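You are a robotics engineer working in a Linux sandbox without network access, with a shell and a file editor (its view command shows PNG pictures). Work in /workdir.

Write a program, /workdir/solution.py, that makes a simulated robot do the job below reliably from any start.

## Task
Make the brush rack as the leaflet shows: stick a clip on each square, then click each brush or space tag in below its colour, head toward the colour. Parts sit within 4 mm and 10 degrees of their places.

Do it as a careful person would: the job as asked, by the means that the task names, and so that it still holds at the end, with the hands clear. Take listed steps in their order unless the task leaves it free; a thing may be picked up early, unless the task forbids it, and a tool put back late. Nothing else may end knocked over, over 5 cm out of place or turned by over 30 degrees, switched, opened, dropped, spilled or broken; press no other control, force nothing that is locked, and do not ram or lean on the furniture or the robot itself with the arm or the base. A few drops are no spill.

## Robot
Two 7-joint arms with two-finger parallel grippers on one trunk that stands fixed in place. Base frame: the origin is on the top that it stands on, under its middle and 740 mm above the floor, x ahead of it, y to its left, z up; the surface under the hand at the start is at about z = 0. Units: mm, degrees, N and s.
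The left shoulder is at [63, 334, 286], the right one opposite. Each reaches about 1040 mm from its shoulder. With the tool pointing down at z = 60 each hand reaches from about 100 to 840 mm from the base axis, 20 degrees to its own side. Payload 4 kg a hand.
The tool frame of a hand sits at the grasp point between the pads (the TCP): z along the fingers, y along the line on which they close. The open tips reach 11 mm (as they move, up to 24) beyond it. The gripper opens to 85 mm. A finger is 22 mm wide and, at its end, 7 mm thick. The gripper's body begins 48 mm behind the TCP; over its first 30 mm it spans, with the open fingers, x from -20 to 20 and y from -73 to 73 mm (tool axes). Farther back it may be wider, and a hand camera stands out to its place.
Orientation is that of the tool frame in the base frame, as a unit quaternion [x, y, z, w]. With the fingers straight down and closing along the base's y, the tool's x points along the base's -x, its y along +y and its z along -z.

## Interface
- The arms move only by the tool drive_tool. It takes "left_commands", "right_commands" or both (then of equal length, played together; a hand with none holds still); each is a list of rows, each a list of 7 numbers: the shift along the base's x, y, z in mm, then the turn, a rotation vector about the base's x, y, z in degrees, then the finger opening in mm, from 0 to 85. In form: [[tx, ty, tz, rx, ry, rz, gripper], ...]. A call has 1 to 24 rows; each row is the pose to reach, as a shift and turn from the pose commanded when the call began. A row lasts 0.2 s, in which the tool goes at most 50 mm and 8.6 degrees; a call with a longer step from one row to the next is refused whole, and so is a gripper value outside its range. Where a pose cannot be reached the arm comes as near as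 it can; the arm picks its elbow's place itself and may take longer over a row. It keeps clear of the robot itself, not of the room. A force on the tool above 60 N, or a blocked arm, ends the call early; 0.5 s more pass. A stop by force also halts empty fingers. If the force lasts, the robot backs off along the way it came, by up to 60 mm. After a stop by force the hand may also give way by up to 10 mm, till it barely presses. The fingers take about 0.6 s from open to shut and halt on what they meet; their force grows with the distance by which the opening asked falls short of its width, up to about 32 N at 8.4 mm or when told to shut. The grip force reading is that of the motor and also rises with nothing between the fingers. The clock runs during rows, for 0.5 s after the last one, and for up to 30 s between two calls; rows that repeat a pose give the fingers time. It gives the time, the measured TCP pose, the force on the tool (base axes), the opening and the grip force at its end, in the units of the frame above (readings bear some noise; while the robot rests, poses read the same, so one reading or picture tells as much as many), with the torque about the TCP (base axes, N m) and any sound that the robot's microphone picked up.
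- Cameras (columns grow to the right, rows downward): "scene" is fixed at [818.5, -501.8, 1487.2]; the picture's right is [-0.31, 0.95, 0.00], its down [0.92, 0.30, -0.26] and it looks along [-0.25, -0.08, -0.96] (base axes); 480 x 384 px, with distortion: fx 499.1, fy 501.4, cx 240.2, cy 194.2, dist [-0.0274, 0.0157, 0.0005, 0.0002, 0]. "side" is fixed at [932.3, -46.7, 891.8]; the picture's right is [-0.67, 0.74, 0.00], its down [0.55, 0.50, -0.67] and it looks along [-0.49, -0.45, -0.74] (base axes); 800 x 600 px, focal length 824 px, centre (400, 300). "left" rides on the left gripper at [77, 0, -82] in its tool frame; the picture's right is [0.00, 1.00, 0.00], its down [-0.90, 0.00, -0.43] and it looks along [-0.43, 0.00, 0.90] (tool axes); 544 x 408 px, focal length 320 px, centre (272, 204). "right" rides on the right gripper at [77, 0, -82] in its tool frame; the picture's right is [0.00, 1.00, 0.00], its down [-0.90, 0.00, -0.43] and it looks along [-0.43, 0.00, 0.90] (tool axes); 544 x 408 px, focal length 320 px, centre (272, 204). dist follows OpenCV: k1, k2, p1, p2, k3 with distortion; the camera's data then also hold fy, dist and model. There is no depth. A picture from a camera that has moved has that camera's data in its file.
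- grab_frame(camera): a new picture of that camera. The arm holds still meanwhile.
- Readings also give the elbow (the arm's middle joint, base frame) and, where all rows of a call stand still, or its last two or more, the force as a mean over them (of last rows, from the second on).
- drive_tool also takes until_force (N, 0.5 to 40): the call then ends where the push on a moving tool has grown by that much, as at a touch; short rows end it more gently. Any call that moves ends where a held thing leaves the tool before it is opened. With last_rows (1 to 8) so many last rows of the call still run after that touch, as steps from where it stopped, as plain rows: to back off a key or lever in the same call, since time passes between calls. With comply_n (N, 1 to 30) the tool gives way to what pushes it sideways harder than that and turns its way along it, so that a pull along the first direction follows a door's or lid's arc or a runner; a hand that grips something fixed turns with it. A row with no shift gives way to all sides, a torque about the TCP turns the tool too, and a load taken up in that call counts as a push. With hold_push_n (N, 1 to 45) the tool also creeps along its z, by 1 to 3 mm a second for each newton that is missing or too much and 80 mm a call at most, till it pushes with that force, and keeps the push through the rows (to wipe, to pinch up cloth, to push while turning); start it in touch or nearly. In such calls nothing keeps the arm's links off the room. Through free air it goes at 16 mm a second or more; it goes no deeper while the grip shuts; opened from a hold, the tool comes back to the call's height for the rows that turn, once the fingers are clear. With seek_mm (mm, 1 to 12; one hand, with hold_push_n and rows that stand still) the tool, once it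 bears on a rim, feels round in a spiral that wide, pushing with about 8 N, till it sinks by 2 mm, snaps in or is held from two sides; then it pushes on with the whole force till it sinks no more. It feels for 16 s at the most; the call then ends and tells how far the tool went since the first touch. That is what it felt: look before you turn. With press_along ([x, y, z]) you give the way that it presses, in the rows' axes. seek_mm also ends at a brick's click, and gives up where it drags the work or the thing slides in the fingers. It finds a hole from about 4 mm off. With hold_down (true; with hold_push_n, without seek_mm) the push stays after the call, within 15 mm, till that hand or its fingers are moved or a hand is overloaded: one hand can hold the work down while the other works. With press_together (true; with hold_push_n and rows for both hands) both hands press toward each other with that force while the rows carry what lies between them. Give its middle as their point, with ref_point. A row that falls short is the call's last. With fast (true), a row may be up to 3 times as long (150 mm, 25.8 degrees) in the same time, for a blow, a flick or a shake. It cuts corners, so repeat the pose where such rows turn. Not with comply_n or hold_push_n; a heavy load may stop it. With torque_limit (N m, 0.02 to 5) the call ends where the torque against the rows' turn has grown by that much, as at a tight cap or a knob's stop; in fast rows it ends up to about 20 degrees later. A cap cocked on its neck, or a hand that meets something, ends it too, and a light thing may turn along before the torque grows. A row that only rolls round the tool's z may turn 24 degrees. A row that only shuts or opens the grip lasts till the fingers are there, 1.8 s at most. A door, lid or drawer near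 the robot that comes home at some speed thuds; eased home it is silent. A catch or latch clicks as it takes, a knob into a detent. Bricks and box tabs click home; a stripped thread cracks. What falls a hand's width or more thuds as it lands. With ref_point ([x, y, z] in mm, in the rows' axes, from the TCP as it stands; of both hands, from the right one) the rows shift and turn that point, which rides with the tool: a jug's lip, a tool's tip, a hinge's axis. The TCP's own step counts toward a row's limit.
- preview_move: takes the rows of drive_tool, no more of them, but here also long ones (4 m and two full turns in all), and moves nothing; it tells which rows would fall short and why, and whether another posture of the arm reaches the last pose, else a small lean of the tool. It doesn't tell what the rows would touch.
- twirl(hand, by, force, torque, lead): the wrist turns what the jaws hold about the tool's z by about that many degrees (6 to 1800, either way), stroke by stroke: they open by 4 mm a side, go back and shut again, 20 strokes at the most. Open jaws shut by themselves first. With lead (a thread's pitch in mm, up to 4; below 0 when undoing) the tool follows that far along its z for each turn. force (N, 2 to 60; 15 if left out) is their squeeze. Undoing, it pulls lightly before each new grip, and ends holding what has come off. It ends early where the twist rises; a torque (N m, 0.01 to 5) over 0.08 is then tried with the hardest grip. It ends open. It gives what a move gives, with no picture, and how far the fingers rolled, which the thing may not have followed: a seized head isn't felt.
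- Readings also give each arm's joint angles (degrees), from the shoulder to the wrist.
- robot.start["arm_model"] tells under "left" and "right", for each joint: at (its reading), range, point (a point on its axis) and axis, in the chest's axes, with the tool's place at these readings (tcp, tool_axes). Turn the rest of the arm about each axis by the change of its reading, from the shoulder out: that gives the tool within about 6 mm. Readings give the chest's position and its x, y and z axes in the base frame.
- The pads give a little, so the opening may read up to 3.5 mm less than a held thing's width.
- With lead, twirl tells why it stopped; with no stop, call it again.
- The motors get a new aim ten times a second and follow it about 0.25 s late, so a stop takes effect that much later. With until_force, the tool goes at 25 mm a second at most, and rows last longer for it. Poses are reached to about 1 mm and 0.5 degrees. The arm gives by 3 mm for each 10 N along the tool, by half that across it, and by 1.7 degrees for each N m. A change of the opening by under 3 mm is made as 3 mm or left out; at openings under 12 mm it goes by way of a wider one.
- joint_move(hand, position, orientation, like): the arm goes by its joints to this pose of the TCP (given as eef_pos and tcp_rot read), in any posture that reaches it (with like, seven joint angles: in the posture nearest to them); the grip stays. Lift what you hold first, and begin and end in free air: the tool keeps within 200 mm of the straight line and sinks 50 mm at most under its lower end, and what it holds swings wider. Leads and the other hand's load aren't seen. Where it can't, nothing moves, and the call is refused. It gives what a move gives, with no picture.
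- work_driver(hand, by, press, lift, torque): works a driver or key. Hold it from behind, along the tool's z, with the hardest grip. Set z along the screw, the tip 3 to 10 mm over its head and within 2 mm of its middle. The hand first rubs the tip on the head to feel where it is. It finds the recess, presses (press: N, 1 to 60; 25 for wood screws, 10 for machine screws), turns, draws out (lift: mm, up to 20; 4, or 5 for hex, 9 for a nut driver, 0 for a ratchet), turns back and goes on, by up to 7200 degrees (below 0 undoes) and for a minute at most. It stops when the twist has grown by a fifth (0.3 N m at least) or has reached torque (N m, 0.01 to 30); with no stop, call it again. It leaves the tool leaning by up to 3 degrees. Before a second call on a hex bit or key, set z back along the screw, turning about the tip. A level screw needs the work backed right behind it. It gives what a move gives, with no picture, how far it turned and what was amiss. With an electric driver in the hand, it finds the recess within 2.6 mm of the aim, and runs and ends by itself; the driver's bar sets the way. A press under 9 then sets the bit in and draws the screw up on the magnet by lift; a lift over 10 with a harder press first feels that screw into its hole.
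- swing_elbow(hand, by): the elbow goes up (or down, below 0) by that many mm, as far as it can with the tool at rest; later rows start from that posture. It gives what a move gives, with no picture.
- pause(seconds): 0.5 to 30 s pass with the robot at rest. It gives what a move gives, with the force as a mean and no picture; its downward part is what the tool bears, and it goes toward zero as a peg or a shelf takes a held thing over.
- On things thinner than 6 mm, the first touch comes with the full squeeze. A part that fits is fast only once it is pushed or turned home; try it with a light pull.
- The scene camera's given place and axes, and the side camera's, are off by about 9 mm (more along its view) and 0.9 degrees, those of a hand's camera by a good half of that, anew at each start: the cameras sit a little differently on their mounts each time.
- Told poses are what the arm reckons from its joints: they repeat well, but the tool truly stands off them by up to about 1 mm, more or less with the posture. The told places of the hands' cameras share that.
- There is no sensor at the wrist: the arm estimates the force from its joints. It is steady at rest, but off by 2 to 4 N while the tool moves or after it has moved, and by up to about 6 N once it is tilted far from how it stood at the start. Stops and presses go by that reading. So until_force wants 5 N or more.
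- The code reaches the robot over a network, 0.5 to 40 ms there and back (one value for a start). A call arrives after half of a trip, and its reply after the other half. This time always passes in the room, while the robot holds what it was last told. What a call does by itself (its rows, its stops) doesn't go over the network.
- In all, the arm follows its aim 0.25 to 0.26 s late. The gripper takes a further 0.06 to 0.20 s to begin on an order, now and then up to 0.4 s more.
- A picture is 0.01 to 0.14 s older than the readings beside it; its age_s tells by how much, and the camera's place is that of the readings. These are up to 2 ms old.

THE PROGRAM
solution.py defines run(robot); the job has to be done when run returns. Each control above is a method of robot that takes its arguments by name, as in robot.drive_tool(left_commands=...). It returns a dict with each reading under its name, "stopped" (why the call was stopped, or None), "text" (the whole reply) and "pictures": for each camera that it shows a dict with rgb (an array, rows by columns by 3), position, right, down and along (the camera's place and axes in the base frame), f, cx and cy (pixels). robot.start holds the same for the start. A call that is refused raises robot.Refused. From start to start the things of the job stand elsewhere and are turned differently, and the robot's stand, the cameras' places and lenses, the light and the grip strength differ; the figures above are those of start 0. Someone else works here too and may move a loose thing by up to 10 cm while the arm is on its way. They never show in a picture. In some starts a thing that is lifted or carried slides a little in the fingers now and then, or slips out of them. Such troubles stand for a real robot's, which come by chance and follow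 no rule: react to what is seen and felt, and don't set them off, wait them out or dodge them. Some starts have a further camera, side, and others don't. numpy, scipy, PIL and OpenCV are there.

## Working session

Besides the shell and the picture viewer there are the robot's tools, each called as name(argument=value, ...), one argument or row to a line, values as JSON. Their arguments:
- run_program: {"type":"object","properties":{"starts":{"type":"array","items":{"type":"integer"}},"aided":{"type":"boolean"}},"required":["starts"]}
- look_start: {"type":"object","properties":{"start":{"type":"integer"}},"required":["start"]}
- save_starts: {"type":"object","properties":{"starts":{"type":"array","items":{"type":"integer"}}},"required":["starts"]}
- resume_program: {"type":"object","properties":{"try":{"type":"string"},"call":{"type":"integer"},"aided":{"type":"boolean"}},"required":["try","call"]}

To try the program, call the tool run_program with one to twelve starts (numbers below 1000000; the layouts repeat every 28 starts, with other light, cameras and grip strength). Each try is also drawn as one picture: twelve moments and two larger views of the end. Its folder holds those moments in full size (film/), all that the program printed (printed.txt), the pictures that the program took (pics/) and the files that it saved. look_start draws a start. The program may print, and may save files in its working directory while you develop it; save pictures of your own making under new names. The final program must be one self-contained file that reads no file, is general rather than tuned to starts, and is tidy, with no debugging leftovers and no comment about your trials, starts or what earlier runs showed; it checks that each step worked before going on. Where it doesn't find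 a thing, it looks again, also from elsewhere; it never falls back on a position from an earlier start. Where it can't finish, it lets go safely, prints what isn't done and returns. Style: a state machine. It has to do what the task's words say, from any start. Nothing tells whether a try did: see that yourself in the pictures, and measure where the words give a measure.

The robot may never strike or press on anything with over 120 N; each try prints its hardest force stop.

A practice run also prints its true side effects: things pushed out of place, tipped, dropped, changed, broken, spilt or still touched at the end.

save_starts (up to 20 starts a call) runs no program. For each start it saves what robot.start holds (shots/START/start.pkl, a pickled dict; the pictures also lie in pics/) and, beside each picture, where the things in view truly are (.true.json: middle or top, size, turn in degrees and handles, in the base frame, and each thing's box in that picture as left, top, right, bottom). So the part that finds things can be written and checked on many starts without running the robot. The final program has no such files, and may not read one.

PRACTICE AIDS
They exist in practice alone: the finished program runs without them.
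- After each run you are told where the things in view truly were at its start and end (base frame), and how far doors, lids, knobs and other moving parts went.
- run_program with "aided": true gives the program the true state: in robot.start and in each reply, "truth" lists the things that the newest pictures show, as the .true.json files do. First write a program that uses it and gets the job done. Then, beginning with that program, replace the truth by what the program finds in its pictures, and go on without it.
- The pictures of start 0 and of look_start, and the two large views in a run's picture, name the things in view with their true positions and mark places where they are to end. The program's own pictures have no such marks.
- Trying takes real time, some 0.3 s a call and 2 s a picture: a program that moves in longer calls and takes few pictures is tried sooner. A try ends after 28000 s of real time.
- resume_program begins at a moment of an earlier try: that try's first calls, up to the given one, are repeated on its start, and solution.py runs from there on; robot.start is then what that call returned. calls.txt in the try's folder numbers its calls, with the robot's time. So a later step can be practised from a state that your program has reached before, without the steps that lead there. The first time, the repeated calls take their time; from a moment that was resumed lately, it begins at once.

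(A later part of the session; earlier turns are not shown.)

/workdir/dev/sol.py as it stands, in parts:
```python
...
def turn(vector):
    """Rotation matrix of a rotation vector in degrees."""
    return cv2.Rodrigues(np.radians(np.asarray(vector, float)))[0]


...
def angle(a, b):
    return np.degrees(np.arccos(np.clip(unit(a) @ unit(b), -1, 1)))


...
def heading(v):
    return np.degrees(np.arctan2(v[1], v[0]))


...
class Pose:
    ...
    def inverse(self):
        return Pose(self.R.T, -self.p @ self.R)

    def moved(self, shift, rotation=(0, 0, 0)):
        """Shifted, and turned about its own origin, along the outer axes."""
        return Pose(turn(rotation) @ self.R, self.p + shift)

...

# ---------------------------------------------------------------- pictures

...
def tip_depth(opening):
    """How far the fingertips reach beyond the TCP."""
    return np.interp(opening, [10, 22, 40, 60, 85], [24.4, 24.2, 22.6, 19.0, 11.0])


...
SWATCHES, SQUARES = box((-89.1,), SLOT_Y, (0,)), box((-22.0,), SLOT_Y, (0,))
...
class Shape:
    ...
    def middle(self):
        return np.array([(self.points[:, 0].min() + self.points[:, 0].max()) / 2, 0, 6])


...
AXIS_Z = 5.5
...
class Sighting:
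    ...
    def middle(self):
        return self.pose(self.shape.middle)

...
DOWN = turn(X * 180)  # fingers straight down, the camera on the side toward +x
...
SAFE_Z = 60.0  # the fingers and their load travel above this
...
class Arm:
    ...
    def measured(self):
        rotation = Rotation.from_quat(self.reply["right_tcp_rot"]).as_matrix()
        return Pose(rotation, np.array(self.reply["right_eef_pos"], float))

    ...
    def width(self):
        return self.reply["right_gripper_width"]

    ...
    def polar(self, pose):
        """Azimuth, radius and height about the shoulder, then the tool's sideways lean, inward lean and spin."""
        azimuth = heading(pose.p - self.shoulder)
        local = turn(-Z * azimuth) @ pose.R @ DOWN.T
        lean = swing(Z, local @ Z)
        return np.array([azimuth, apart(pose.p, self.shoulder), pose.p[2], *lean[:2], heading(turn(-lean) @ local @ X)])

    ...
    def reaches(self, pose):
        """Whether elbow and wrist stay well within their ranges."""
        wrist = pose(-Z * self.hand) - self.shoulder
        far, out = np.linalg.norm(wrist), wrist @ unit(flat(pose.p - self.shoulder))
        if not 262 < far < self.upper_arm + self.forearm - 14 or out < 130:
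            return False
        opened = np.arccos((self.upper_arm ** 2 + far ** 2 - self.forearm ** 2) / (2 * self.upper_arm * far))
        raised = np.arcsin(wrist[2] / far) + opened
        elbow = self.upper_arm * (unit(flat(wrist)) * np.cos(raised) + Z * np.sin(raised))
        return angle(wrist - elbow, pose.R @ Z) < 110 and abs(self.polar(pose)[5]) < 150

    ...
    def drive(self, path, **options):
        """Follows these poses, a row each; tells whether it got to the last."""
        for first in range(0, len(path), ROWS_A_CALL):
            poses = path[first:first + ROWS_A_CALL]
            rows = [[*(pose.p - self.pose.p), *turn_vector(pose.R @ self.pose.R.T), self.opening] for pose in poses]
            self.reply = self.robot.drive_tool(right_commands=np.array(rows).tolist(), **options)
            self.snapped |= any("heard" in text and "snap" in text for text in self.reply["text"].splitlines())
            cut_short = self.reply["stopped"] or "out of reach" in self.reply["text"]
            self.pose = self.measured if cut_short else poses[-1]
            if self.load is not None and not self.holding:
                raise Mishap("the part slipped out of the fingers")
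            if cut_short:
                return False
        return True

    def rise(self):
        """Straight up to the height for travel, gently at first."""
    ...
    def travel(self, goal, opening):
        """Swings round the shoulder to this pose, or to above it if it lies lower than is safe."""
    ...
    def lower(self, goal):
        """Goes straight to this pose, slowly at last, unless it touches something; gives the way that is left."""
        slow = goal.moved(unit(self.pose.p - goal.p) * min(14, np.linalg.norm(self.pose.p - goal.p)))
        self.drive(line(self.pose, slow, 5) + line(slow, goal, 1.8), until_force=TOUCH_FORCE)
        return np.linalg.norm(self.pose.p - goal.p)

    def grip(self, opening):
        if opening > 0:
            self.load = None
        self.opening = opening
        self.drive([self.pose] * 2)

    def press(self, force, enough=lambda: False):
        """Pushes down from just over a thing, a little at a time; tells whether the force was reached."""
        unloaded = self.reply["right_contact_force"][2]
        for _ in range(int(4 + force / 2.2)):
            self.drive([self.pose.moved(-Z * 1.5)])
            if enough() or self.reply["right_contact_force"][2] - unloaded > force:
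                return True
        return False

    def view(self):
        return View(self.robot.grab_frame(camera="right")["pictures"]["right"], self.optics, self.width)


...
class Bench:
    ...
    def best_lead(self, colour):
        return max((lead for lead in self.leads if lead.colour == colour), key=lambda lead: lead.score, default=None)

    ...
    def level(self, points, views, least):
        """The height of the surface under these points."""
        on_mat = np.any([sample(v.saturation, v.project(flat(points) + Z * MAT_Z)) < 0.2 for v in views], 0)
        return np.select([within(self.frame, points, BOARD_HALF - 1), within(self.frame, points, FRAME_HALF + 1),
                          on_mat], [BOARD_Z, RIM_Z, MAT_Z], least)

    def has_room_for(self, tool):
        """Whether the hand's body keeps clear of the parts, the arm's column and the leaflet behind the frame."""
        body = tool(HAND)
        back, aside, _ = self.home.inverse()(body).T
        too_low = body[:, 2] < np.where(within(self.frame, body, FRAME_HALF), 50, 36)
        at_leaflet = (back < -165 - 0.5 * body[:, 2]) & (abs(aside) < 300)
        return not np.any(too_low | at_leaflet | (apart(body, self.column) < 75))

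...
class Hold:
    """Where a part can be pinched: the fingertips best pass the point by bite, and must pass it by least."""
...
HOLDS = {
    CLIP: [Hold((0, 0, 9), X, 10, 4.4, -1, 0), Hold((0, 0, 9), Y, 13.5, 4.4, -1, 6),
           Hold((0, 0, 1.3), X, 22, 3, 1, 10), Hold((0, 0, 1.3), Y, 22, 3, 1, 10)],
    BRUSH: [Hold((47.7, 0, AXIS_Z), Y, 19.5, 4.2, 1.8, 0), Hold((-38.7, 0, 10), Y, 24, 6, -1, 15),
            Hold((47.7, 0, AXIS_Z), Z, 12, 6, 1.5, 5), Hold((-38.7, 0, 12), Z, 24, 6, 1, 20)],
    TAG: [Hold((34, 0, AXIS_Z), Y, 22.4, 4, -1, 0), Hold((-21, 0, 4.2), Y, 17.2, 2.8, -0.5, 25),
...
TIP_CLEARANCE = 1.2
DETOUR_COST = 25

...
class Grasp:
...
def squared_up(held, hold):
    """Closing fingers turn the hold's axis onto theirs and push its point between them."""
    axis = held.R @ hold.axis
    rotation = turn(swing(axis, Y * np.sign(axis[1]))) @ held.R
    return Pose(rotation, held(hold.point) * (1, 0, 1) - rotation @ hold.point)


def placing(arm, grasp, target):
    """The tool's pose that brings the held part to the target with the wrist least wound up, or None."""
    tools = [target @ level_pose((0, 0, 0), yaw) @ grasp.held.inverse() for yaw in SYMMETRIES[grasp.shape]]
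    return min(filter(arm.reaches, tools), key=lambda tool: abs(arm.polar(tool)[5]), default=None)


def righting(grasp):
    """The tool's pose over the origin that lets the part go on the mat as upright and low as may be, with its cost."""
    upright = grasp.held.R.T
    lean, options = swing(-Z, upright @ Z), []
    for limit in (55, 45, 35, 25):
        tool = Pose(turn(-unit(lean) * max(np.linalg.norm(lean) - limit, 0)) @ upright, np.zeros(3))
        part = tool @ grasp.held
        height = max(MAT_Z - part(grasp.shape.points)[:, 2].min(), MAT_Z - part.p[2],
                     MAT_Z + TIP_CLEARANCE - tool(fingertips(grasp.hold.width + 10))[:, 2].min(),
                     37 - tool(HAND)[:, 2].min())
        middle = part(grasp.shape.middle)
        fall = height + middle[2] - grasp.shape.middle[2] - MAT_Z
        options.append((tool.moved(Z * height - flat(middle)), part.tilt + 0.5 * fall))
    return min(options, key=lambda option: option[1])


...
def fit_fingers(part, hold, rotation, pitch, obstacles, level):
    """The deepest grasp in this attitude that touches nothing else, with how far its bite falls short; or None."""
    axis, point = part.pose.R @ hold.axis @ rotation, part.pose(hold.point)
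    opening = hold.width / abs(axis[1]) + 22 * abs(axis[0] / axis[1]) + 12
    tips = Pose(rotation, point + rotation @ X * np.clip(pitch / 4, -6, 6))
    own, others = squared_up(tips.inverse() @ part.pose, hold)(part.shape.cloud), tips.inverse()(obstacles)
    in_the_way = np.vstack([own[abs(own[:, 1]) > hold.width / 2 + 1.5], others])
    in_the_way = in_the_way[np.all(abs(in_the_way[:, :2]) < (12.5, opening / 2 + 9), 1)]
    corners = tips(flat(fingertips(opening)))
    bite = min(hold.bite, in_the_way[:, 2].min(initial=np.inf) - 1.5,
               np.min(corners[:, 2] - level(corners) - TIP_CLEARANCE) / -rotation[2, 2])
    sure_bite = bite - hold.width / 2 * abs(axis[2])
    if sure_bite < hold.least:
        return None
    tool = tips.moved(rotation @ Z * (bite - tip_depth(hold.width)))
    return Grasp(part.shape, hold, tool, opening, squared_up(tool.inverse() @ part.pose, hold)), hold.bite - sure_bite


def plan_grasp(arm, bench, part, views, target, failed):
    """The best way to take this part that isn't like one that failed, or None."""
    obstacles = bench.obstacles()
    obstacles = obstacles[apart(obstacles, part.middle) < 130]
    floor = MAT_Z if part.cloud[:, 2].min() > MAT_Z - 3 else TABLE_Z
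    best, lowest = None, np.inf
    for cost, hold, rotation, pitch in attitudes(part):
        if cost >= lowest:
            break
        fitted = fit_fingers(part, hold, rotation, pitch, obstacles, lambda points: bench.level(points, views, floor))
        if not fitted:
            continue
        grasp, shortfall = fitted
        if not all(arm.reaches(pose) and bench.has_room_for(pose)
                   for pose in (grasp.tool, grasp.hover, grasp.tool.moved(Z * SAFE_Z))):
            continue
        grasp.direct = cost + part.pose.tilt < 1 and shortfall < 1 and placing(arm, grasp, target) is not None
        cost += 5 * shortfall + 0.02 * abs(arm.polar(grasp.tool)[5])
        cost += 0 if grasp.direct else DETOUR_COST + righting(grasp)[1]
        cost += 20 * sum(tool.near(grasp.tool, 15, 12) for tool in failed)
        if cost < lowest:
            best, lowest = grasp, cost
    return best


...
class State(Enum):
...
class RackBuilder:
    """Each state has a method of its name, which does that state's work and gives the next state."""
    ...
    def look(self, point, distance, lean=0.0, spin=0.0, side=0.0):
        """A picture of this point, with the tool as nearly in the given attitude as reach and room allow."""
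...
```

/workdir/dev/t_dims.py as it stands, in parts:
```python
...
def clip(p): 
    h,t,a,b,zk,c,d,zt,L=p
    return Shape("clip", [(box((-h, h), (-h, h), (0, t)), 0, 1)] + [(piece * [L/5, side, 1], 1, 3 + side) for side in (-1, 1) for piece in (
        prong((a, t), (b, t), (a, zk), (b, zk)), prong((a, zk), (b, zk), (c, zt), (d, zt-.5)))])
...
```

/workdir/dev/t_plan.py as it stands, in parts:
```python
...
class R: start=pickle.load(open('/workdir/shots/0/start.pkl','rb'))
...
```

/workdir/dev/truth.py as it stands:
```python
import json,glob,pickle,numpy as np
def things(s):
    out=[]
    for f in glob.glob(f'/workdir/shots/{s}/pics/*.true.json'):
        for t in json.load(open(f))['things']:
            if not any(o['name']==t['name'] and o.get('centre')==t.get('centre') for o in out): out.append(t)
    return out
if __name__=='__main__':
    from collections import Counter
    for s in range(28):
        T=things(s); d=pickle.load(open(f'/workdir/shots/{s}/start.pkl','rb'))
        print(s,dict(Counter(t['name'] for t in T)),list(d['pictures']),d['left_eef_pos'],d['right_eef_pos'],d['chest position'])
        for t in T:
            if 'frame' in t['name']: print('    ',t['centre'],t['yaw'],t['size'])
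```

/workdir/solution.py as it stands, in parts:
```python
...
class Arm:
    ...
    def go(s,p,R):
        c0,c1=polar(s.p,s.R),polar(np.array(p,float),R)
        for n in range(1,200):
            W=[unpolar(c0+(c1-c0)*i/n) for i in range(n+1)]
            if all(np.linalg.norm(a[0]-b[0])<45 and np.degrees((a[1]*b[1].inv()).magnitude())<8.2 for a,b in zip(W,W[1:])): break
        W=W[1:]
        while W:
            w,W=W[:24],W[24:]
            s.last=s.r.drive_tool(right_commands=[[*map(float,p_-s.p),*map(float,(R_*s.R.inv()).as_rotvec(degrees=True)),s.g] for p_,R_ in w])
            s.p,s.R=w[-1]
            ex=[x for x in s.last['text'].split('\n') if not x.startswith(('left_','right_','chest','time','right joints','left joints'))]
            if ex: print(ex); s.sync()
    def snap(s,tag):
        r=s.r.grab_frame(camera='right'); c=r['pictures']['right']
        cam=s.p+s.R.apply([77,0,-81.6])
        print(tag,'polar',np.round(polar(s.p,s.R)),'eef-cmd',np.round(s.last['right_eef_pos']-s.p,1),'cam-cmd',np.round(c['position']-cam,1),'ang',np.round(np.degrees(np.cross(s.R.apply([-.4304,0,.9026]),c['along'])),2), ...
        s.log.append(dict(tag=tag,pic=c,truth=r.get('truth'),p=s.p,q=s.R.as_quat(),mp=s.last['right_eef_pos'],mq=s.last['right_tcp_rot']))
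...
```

```bash
cd /workdir && python - <<'E'
s=open('src/f_plan.py').read()
s=s.replace('''Hold((47.7, 0, AXIS_Z), Z, 12, 6, 1.5, 5), Hold((-38.7, 0, 12), Z, 24, 6, 1, 20)],''','''Hold((47.7, 0, AXIS_Z), Z, 12, 6, 1.5, 5), Hold((-38.7, 0, 12), Z, 24, 6, 1, 20),
            Hold((-38.7, 0, 15), X, 36, 4, 0, 30)],''')
s=s.replace('np.clip(pitch / 4, -6, 6)','np.clip(pitch / 2, -7.5, 7.5)')
s=s.replace('''    bite = min(hold.bite, in_the_way[:, 2].min(initial=np.inf) - 1.5,
               np.min(corners[:, 2] - level(corners) - TIP_CLEARANCE) / -rotation[2, 2])
    sure_bite = bite - hold.width / 2 * abs(axis[2])
    if sure_bite < hold.least:
        return None
    tool = tips.moved(rotation @ Z * (bite - tip_depth(hold.width)))
    return Grasp(part.shape, hold, tool, opening, squared_up(tool.inverse() @ part.pose, hold)), hold.bite - sure_bite
''','''    uneven = hold.width / 2 * abs(axis[2])
    bite = min(hold.bite + uneven, in_the_way[:, 2].min(initial=np.inf) - 1.5,
               np.min(corners[:, 2] - level(corners) - TIP_CLEARANCE) / -rotation[2, 2])
    tool = tips.moved(rotation @ Z * (bite - tip_depth(hold.width)))
    cost = 5 * (hold.bite + uneven - bite) + 30 * max(hold.least + uneven - bite, 0)
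    return Grasp(part.shape, hold, tool, opening, squared_up(tool.inverse() @ part.pose, hold)), cost
''')
s=s.replace('''touches nothing else, with how far its bite falls short; or None."""''','''touches nothing else, with a cost for what its bite lacks."""''')
s=s.replace('''    best, lowest = None, np.inf
''','''    best, lowest = None, HOPELESS_COST
''')
s=s.replace('''        fitted = fit_fingers(part, hold, rotation, pitch, obstacles, lambda points: bench.level(points, views, floor))
        if not fitted:
            continue
        grasp, shortfall = fitted
        if not all(arm.reaches(pose) and bench.has_room_for(pose)
                   for pose in (grasp.tool, grasp.hover, grasp.tool.moved(Z * SAFE_Z))):
            continue
        grasp.direct = cost + part.pose.tilt < 1 and shortfall < 1 and placing(arm, grasp, target) is not None
        cost += 5 * shortfall + 0.02 * abs(arm.polar(grasp.tool)[5])
''','''        grasp, lack = fit_fingers(part, hold, rotation, pitch, obstacles, lambda at: bench.level(at, views, floor))
        poses = grasp.tool, grasp.hover, grasp.tool.moved(Z * SAFE_Z)
        if cost + lack > min(lowest, 280) or not all(arm.reaches(pose) and bench.has_room_for(pose) for pose in poses):
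            continue
        grasp.direct = cost + part.pose.tilt < 1 and lack < 5 and placing(arm, grasp, target) is not None
        cost += lack + 0.02 * abs(arm.polar(grasp.tool)[5])
''')
s=s.replace('DETOUR_COST = 25','DETOUR_COST, HOPELESS_COST = 25, 450')
s=s.replace('for limit in (55, 45, 35, 25):','for limit in (55, 45, 35, 25, 15):')
s=s.replace('''part.tilt + 0.5 * fall))''','''cost))''').replace('''        options.append((tool.moved(Z * height''','''        cost = max(part.tilt - 8, 0) + 0.5 * fall + 0.1 * angle(tool.R @ Z, -Z)
        options.append((tool.moved(Z * height''')
open('src/f_plan.py','w').write(s)
s=open('src/d_arm.py').read()
s=s.replace('self.forearm - 14','self.forearm - 8')
open('src/d_arm.py','w').write(s)
E
cat > dev/wrap.py <<'E'


# ================= development wrapper =================
import pickle as _pk, time as _time, traceback as _tb
np.set_printoptions(precision=1, suppress=True, linewidth=220)
class Spy:
    def __init__(s, r):
        s.r=r; s.start=r.start; s.Refused=r.Refused; s.n=0; s.last=r.start; s.job=None; s.T=[dict(t) for t in r.start.get('truth',[])]; s.calls=[]
    def __getattr__(s,name):
        def f(**k):
            s.n+=1; r=getattr(s.r,name)(**k); s.last=r
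            if name=='grab_frame': r['pictures'][k['camera']]['n']=s.n
            ex=[x[:170] for x in r['text'].split('\n') if not x.startswith(('left_','right_','chest','time','right joints','left joints'))]
            if ex and name!='grab_frame': print('     #%d'%s.n,ex,'F',r.get('right_contact_force'),'w',r.get('right_gripper_width'),r.get('right_eef_pos'))
            if name=='drive_tool' and 'right_commands' in k and s.job:
                s.calls.append((s.n,s.job.arm.pose.p+k['right_commands'][-1][:3],len(k['right_commands']),r['right_eef_pos'],r['right_contact_force'],r['right_gripper_width'],r['stopped'],r['right_joint angles'],r.get('truth'),r['right_tcp_rot'],s.job.arm.load is not None))
            return r
        return f
def _desc(p):
    return '%s at %s head %.0f tilt %.0f z %.1f s %.2f'%(p.shape.name,p.middle[:2],heading(p.pose.R@X),p.pose.tilt,p.pose.p[2],p.score) if p else 'None'
def _true(spy,p):
    T=[t for t in spy.last.get('truth') or [] if 'centre' in t and 'frame' not in t['name']]
    if not T: return ''
    t=min(T,key=lambda t:np.linalg.norm(np.array(t['centre'])-p)); return '| true %s %s yaw %s tilt %s'%(t['name'].split()[-1],t['centre'],t['yaw'],t['tilt'])
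def _relstate(T):
    f=[t for t in T if 'frame' in t['name']][0]
    th=np.radians(f['yaw']-90); M=np.array([[np.cos(th),np.sin(th)],[-np.sin(th),np.cos(th)]]); out=[]
    for t in T:
        if t is f or 'centre' not in t: continue
        d=M@(np.array(t['centre'][:2])-f['centre'][:2])
        out.append((t['name'].split()[-1],round((d[1]+157.5)/45),round(float(d[0]),1),round(float((d[1]+180)%45-22.5),1),t['centre'][2],(t['yaw']-f['yaw']+90)%360-90,t['tilt']))
    return f,sorted(out)
def _judge(rel):
    bad=[]; want={'clip':(-22,24),'brush':(-4.3,29),'tag':(-9,23)}
    for n,slot,x,y,z,yaw,tilt in rel:
        if n not in want: continue
        if n=='clip': yaw=(yaw+90)%180-90
        if np.hypot(x-want[n][0],y)>3.2 or abs(yaw)>6 or tilt>6 or abs(z-want[n][1])>0.6 or not 0<=slot<8: bad.append((n,slot,x,y,z,yaw,tilt))
    return 'n=%d bad=%s'%(len(rel),bad)
def _audit(job,spy):
    arm,F=job.arm,job.bench.frame
    def state():
        job.look(F((0,0,0)),330,-20,30); spy.grab_frame(camera='scene'); arm.drive([arm.pose]); return _relstate(spy.last['truth'])
    f,before=state(); print('BEFORE',before); print('AUDIT before',_judge(before))
    if not TILT: return
    tool=F@Pose(turn(Z*-90)@DOWN,np.array([-111,0,41.8-17])); arm.travel(tool,30); arm.lower(tool); arm.grip(0)
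    piv=F((119,0,-9))-arm.pose.p; ey=F.R@Y; p0=arm.pose
    for sgn in (1,-1):
        piv=F((119,0,-9))-np.array(spy.last['right_eef_pos'])
        arm.reply=spy.drive_tool(right_commands=[[0,0,0,*map(float,sgn*ey*58*i/24),0] for i in range(1,25)],ref_point=piv.tolist()); arm.reply=spy.pause(seconds=1)
    arm.pose=arm.measured; arm.grip(30); arm.rise()
    f,after=state(); print('AUDIT after',_judge(after))
TILT=True
def run(robot):
    spy=Spy(robot); job=spy.job=RackBuilder(spy); t00=_time.time(); rec=[]
    def wrap(name):
        m=getattr(job,name)
        def f():
            if name!='choose': print('#%d t%.0f %s %s'%(spy.n,spy.last.get('time_s') or job.arm.reply['time_s'],name.upper(),job.step.key if job.step else ''))
            lead=job.bench.best_lead(job.step.colour) if name=='inspect' else None
            try: return m()
            finally:
                if name=='inspect':
                    print('     lead',_desc(lead),'->',_desc(job.part),_true(spy,(job.part or lead).middle))
                if name=='grasp' and job.plan:
                    g=job.plan; print('     hold',[h is g.hold for h in HOLDS[g.shape]].index(True),'direct' if g.direct else 'rough',job.arm.polar(g.tool),'askew',np.degrees(np.arcsin((job.part.pose.R@g.hold.axis@g.tool.R)[[0,2]])),'w',job.arm.width,'pred',(job.arm.pose@g.held)(g.shape.middle),'%.0f'%(job.arm.pose@g.held).tilt,_true(spy,(job.arm.pose@g.held)(g.shape.middle)))
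                if name=='survey': print('     leads',' '.join('%s%s:%.2f'%(l.shape.name[0],'' if l.colour is None else l.colour,l.score) for l in sorted(job.bench.leads,key=lambda l:-l.score)))
        setattr(job,name,f)
    for st in State:
        if st is not State.DONE: wrap(st.name.lower())
    v0=job.verify
    def verify(step,shape):
        p=v0(step,shape)
        print('     #%d verify'%spy.n,'%s head %.1f tilt %.1f s %.2f'%(p.pose.p-SQUARES[step.slot],heading(p.pose.R@X),p.pose.tilt,p.score) if p else 'FAILED '+_desc(job.bench.best_lead(step.colour)))
        return p
    job.verify=verify
    try:
        job.run()
        print('SUMMARY calls %d sim %.0f s real %.0f s mishaps %d fitted %d'%(spy.n,job.arm.reply['time_s'],_time.time()-t00,job.mishaps,len(job.bench.fitted)))
        if 'truth' in robot.start: _audit(job,spy)
    except Exception: print('CRASH',_tb.format_exc())
    o,b=job.arm.optics,job.bench
    _pk.dump(dict(seat=(o.seat.R,o.seat.p),white=o.white,colours=b and b.colours,frame=b and (b.frame.R,b.frame.p),home=b and (b.home.R,b.home.p),calls=spy.calls),open('log.pkl','wb'))
    print(' '*3000)
E
cat > dev/build.sh <<'E'
cd /workdir; cat src/[a-z]_*.py > dev/sol.py
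if [ "$1" = final ]; then cp dev/sol.py solution.py; else cat dev/sol.py dev/wrap.py $1 > solution.py; fi
E
sh dev/build.sh; cd dev; python t_plan.py | grep -v "clip tilt" | grep -v "tilt [0-3] hold 0" | cut -c1-190
```

```text
[  60. -330.  286.] 420.85130554070906 314.45968505952106 309.5000161550891 [162, 1401, 526]
START 0 28 4.6s b0.88 s0.86 b0.86 b0.84 b0.83 b0.80 s0.80 b0.80 c0.64 c0.63 c0.63 c0.63 c0.61 c0.59 s0.54 c0.50 s0.46 c0.38 s0.38 c0.35 c0.28 s0.25 c0.25 c0.23 c0.20 s0.19 c0.18 c0.14
   brush tilt 2 hold 1 [  8. 362.  37.   0.   0.  66.] twist 0 rollmis 1 bite 6.4 open 36 berth [160. -67.  20.] [  1.   1. 132.] 1.3 0.0s
   brush tilt 7 hold 4 [-69. 824.  36.   2. -20.  -8.] twist 1 rollmis -1 bite 5.8 open 48 berth [157. -23.  26.] [  -9.   12. -141.] 2.2 0.0s
START 1 23 4.2s b0.89 b0.87 b0.86 s0.86 b0.84 b0.84 s0.82 b0.80 c0.67 c0.66 c0.62 c0.58 c0.51 c0.40 s0.38 s0.35 c0.33 c0.28 c0.28 s0.26 s0.23 c0.20 c0.14
   brush tilt 16 hold 1 [-72. 775.  37.  16. -12.  52.] twist 5 rollmis -15 bite 9.3 open 39 berth [128. 261.  18.] [ 20.  16. 128.] 2.2 0.1s
START 3 21 3.9s b0.91 b0.90 b0.89 b0.88 b0.83 b0.82 s0.81 s0.81 c0.68 c0.64 c0.63 c0.53 c0.51 c0.44 c0.39 s0.38 s0.35 c0.35 s0.25 s0.25 c0.22
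   brush tilt 3 hold 1 [-72. 786.  39.  21. -14.  68.] twist 1 rollmis -2 bite 6.8 open 36 berth [ 98. 340.  21.] [-19. -18. -46.] 1.8 0.1s
START 5 29 4.6s b0.88 b0.88 b0.87 s0.87 b0.84 b0.83 s0.81 b0.72 c0.68 c0.68 c0.67 c0.64 c0.61 c0.49 c0.44 s0.42 s0.40 c0.39 s0.34 s0.27 c0.25 c0.24 c0.24 c0.23 c0.23 c0.20 c0.19 c0.19 c0.15
   brush tilt 4 hold 0 [-62. 856.  29. -33. -31. -54.] twist -4 rollmis 4 bite 4.9 open 33 berth [ 85. 281.  16.] [-48.   8. -99.] 1.7 0.1s
START 7 31 4.9s b0.90 s0.89 b0.88 b0.84 b0.82 b0.81 b0.77 s0.73 c0.64 c0.62 c0.58 s0.53 c0.52 c0.50 c0.48 c0.48 c0.45 s0.38 s0.35 s0.30 s0.29 c0.28 c0.26 c0.23 c0.22 c0.21 c0.20 c0.20 c0.18 
   brush tilt 7 hold 0 [-68. 854.  29. -17. -31. -29.] twist 0 rollmis -1 bite 4.3 open 32 berth [144. 251.  17.] [ 39.  17. 113.] 1.4 0.1s
   brush tilt 14 hold 0 [-75. 732.  35.  -9.  -5. -59.] twist 2 rollmis -13 bite 4.3 open 33 berth [142. 249.  18.] [-13.  -6. -66.] 1.8 0.1s
START 11 24 5.3s b0.90 b0.90 s0.88 b0.88 b0.87 b0.87 b0.86 s0.84 c0.74 c0.73 c0.72 c0.67 c0.62 c0.58 c0.49 c0.37 s0.36 s0.34 b0.27 s0.26 c0.25 c0.19 c0.15 c0.14
   brush tilt 6 hold 0 [-74. 821.  28.   5. -19.  14.] twist 0 rollmis -1 bite 4.4 open 32 berth [160. 330.  18.] [ 18. -19.  44.] 0.8 0.1s
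START 13 29 4.2s s0.91 b0.90 b0.90 b0.87 b0.86 s0.85 b0.83 b0.73 c0.68 c0.67 c0.66 c0.63 c0.63 c0.60 c0.54 c0.49 s0.37 c0.33 s0.33 s0.31 c0.28 c0.28 c0.27 b0.26 c0.26 c0.25 c0.19 c0.14 c0.14
   brush tilt 6 hold 4 [-75. 811.  38.  10. -18.  14.] twist 0 rollmis -0 bite 5.3 open 48 berth [156. -53.  27.] [ -10.   11. -139.] 2.4 0.1s
   brush tilt 4 hold 4 [-24. 150.  38. -11.  23.  25.] twist 1 rollmis 1 bite 5.4 open 48 berth [ 13. 239.  27.] [ 24.   7. -74.] 2.5 0.1s
START 16 26 5.1s b0.88 b0.87 b0.84 s0.82 s0.81 b0.80 b0.79 c0.71 c0.69 c0.66 b0.63 c0.63 c0.62 c0.59 c0.55 c0.43 s0.38 s0.36 c0.25 s0.25 c0.24 c0.22 c0.21 c0.17 c0.13 c0.13
   brush tilt 36 hold 4 [-67. 849.  30. -20. -29. -44.] twist -6 rollmis -17 bite 10.7 open 52 berth [164. 362.  21.] [-31. -46. -34.] 2.5 0.1s
   brush tilt 2 hold 1 [ 13. 240.  38.  -1.   5.  13.] twist -0 rollmis -0 bite 6.3 open 36 berth [100. 249.  20.] [ -4.  -6. 148.] 1.2 0.1s
START 20 25 5.0s b0.91 b0.89 b0.88 s0.87 s0.86 b0.85 b0.83 b0.73 c0.66 c0.60 c0.45 c0.43 c0.42 c0.41 c0.39 s0.38 s0.37 c0.36 s0.35 c0.30 s0.25 c0.25 c0.22 c0.17 c0.16
   brush tilt 34 hold 4 [-79. 783.  35.   7. -14.   7.] twist 0 rollmis -1 bite 5.8 open 48 berth [153.   3.  25.] [ 27. -36.  37.] 2.5 0.1s
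   brush tilt 0 hold 1 [ -7. 233.  36.  -0.   5.   0.] twist 0 rollmis 0 bite 6.3 open 36 berth [ 72. 312.  20.] [   3.   -4. -149.] 1.3 0.1s
START 21 24 5.6s b0.91 b0.89 b0.88 s0.87 b0.86 b0.85 s0.83 b0.82 c0.68 c0.68 c0.62 c0.58 c0.55 c0.52 c0.50 c0.42 s0.37 s0.36 c0.26 s0.23 c0.21 c0.20 c0.19 c0.16
   space tag tilt 20 hold 0 [-67. 832.  31.  27. -24.  31.] twist -6 rollmis -16 bite 3.6 open 38 berth [ -61. -263.   17.] [-44.   4. -95.] 1.4 0.0s
   brush tilt 170 hold 0 [-79. 797.  26.  23. -39.  31.] twist 5 rollmis -5 bite 5.1 open 34 berth [ -58. -287.   57.] [-55.   4.  86.] 2.8 0.1s
START 22 33 6.2s b0.86 b0.85 s0.85 b0.84 b0.84 b0.84 b0.82 s0.70 c0.63 c0.57 c0.51 c0.47 c0.46 c0.43 s0.37 s0.37 c0.36 c0.31 s0.30 b0.30 c0.30 c0.29 c0.27 c0.27 c0.27 c0.24 c0.22 c0.20 c0.18
   space tag tilt 32 hold 0 [   5.  132.   32.  -39.   11. -114.] twist -7 rollmis 29 bite 0.6 open 41 berth [ -71. -258.   19.] [45. -3. 87.] 1.4 0.0s
   brush tilt 2 hold 1 [-62. 762.  39.  -5.  -9. -28.] twist -0 rollmis 1 bite 6.6 open 36 berth [ -55. -250.   20.] [11. -4. 70.] 1.4 0.1s
   space tag tilt 5 hold 0 [-52. 786.  33. -31. -17. -52.] twist -0 rollmis 1 bite 2.9 open 35 berth [ -65. -257.   19.] [32. -2. 86.] 1.1 0.0s
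   brush tilt 3 hold 1 [-72. 738.  38.   1.  -5. -77.] twist -0 rollmis 6 bite 7.4 open 36 berth [  37. -250.   19.] [  -2.    1. -118.] 1.8 0.1s
START 24 34 5.2s s0.91 b0.90 b0.88 b0.88 b0.84 b0.84 s0.78 c0.71 b0.69 c0.68 c0.62 c0.60 c0.48 c0.44 s0.35 c0.33 c0.33 c0.32 s0.29 c0.27 c0.27 c0.25 s0.24 c0.22 c0.22 c0.21 c0.20 c0.20 c0.19
   brush tilt 6 hold 0 [-84. 702.  30. -15.   2.  83.] twist -0 rollmis -0 bite 4.3 open 32 berth [132. 259.  19.] [ 18.  11. -60.] 1.0 0.1s
   brush tilt 5 hold 0 [-81. 814.  30. -23. -20. -58.] twist -1 rollmis 2 bite 4.7 open 32 berth [118. 262.  18.] [-17. -30. -30.] 1.4 0.1s
   brush tilt 4 hold 1 [  20.  142.   32.  -39.   11. -113.] twist -1 rollmis 1 bite 5.2 open 36 berth [118. 255.  21.] [-29. -31. -44.] 2.6 0.1s
```

run_program(
  starts=[0],
  aided=true,
)

```text
start 0: the program ran to its end; ended at 51 s after 43 calls; force stops 0; side effects: none; picture: runs/027_start0/film.png
truly, at the start (base frame, mm): beaded brush frame middle [332.0, -650.0, 15.0], turned 90.0 degrees; adhesive brush clip middle [491.0, -943.0, 15.0], turned 127.0 degrees; adhesive brush clip middle [413.0, -893.0, 15.0], turned -115.0 degrees; adhesive brush clip middle [527.0, -585.0, 15.0], turned 73.0 degrees; adhesive brush clip middle [540.0, -808.0, 15.0], turned 171.0 degrees; adhesive brush clip middle [544.0, -870.0, 15.0], turned 155.0 degrees; adhesive brush clip middle [498.0, -875.0, 15.0], turned -105.0 degrees; adhesive brush clip middle [500.0, -530.0, 15.0], turned 90.0 degrees; adhesive brush clip middle [417.0, -409.0, 15.0], turned -58.0 degrees; ink brush middle [434.0, -226.0, 18.0], turned 164.0 degrees; space tag middle [528.0, -396.0, 14.0], turned -94.0 degrees; ink brush middle [248.0, -1049.0, 20.0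], turned 69.0 degrees; ink brush middle [419.0, -345.0, 20.0], turned 94.0 degrees; space tag middle [447.0, -973.0, 14.0], turned 176.0 degrees; ink brush middle [410.0, -1084.0, 17.0], turned 104.0 degrees; ink brush middle [242.0, -230.0, 19.0], turned 96.0 degrees
truly, at the end (base frame, mm): beaded brush frame middle [332.0, -650.0, 15.0], turned 90.0 degrees; adhesive brush clip middle [491.0, -943.0, 15.0], turned 127.0 degrees; adhesive brush clip middle [413.0, -893.0, 15.0], turned -115.0 degrees; adhesive brush clip middle [527.0, -585.0, 15.0], turned 73.0 degrees; adhesive brush clip middle [540.0, -808.0, 15.0], turned 171.0 degrees; adhesive brush clip middle [544.0, -870.0, 15.0], turned 155.0 degrees; adhesive brush clip middle [498.0, -875.0, 15.0], turned -105.0 degrees; adhesive brush clip middle [500.0, -530.0, 15.0], turned 90.0 degrees; adhesive brush clip middle [417.0, -409.0, 15.0], turned -58.0 degrees; ink brush middle [434.0, -226.0, 18.0], turned 164.0 degrees; space tag middle [528.0, -396.0, 14.0], turned -94.0 degrees; ink brush middle [248.0, -1049.0, 20.0], turned 69.0 degrees; ink brush middle [419.0, -345.0, 20.0], turned 94.0 degrees; space tag middle [447.0, -973.0, 14.0], turned 176.0 degrees; ink brush middle [410.0, -1084.0, 17.0], turned 104.0 degrees; ink brush middle [242.0, -230.0, 19.0], turned 96.0 degrees
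```

```bash
cd /workdir && cat runs/027_start0/printed.txt | head -80; wc -l src/*.py dev/wrap.py
```

```text
#0 t0 MAKE_ROOM 
#2 t3 FIND_FRAME 
#42 t49 FINISH 
Not done: the clip of square 1, the clip of square 2, the clip of square 3, the clip of square 4, the clip of square 5, the clip of square 6, the clip of square 7, the clip of square 8, the brush or tag of square 1, the brush or tag of square 2, the brush or tag of square 3, the brush or tag of square 4, the brush or tag of square 5, the brush or tag of square 6, the brush or tag of square 7, the brush or tag of square 8
CRASH Traceback (most recent call last):
  File "solution.py", line 1544, in run
    print('SUMMARY calls %d sim %.0f s real %.0f s mishaps %d fitted %d'%(spy.n,job.arm.reply['time_s'],_time.time()-t00,job.mishaps,len(job.bench.fitted)))
                                                                                                                                         ^^^^^^^^^^^^^^^^
AttributeError: 'NoneType' object has no attribute 'fitted'

                                                                                                                                                                                                                                                                                                                                                                                                                                                                                                                                                                                                                                                                                                                                                                                                                                                                                                                                                                                                                                                                                                                                                                                                                                                                                                                                                                                                               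                                                                                                                                                                                                                                                                                                                                                                                                                                                                                                                                                                                                                                                                                                                                                                                                                                                                                                                                                                                                                                                                                                                                                                                                                                                                                                                                                                                                                                                                                                                                                                                                                                                                                                         
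   85 src/a_geometry.py
  311 src/b_vision.py
  317 src/c_parts.py
  155 src/d_arm.py
  107 src/e_bench.py
  146 src/f_plan.py
  344 src/g_job.py
   84 dev/wrap.py
 1549 total
```

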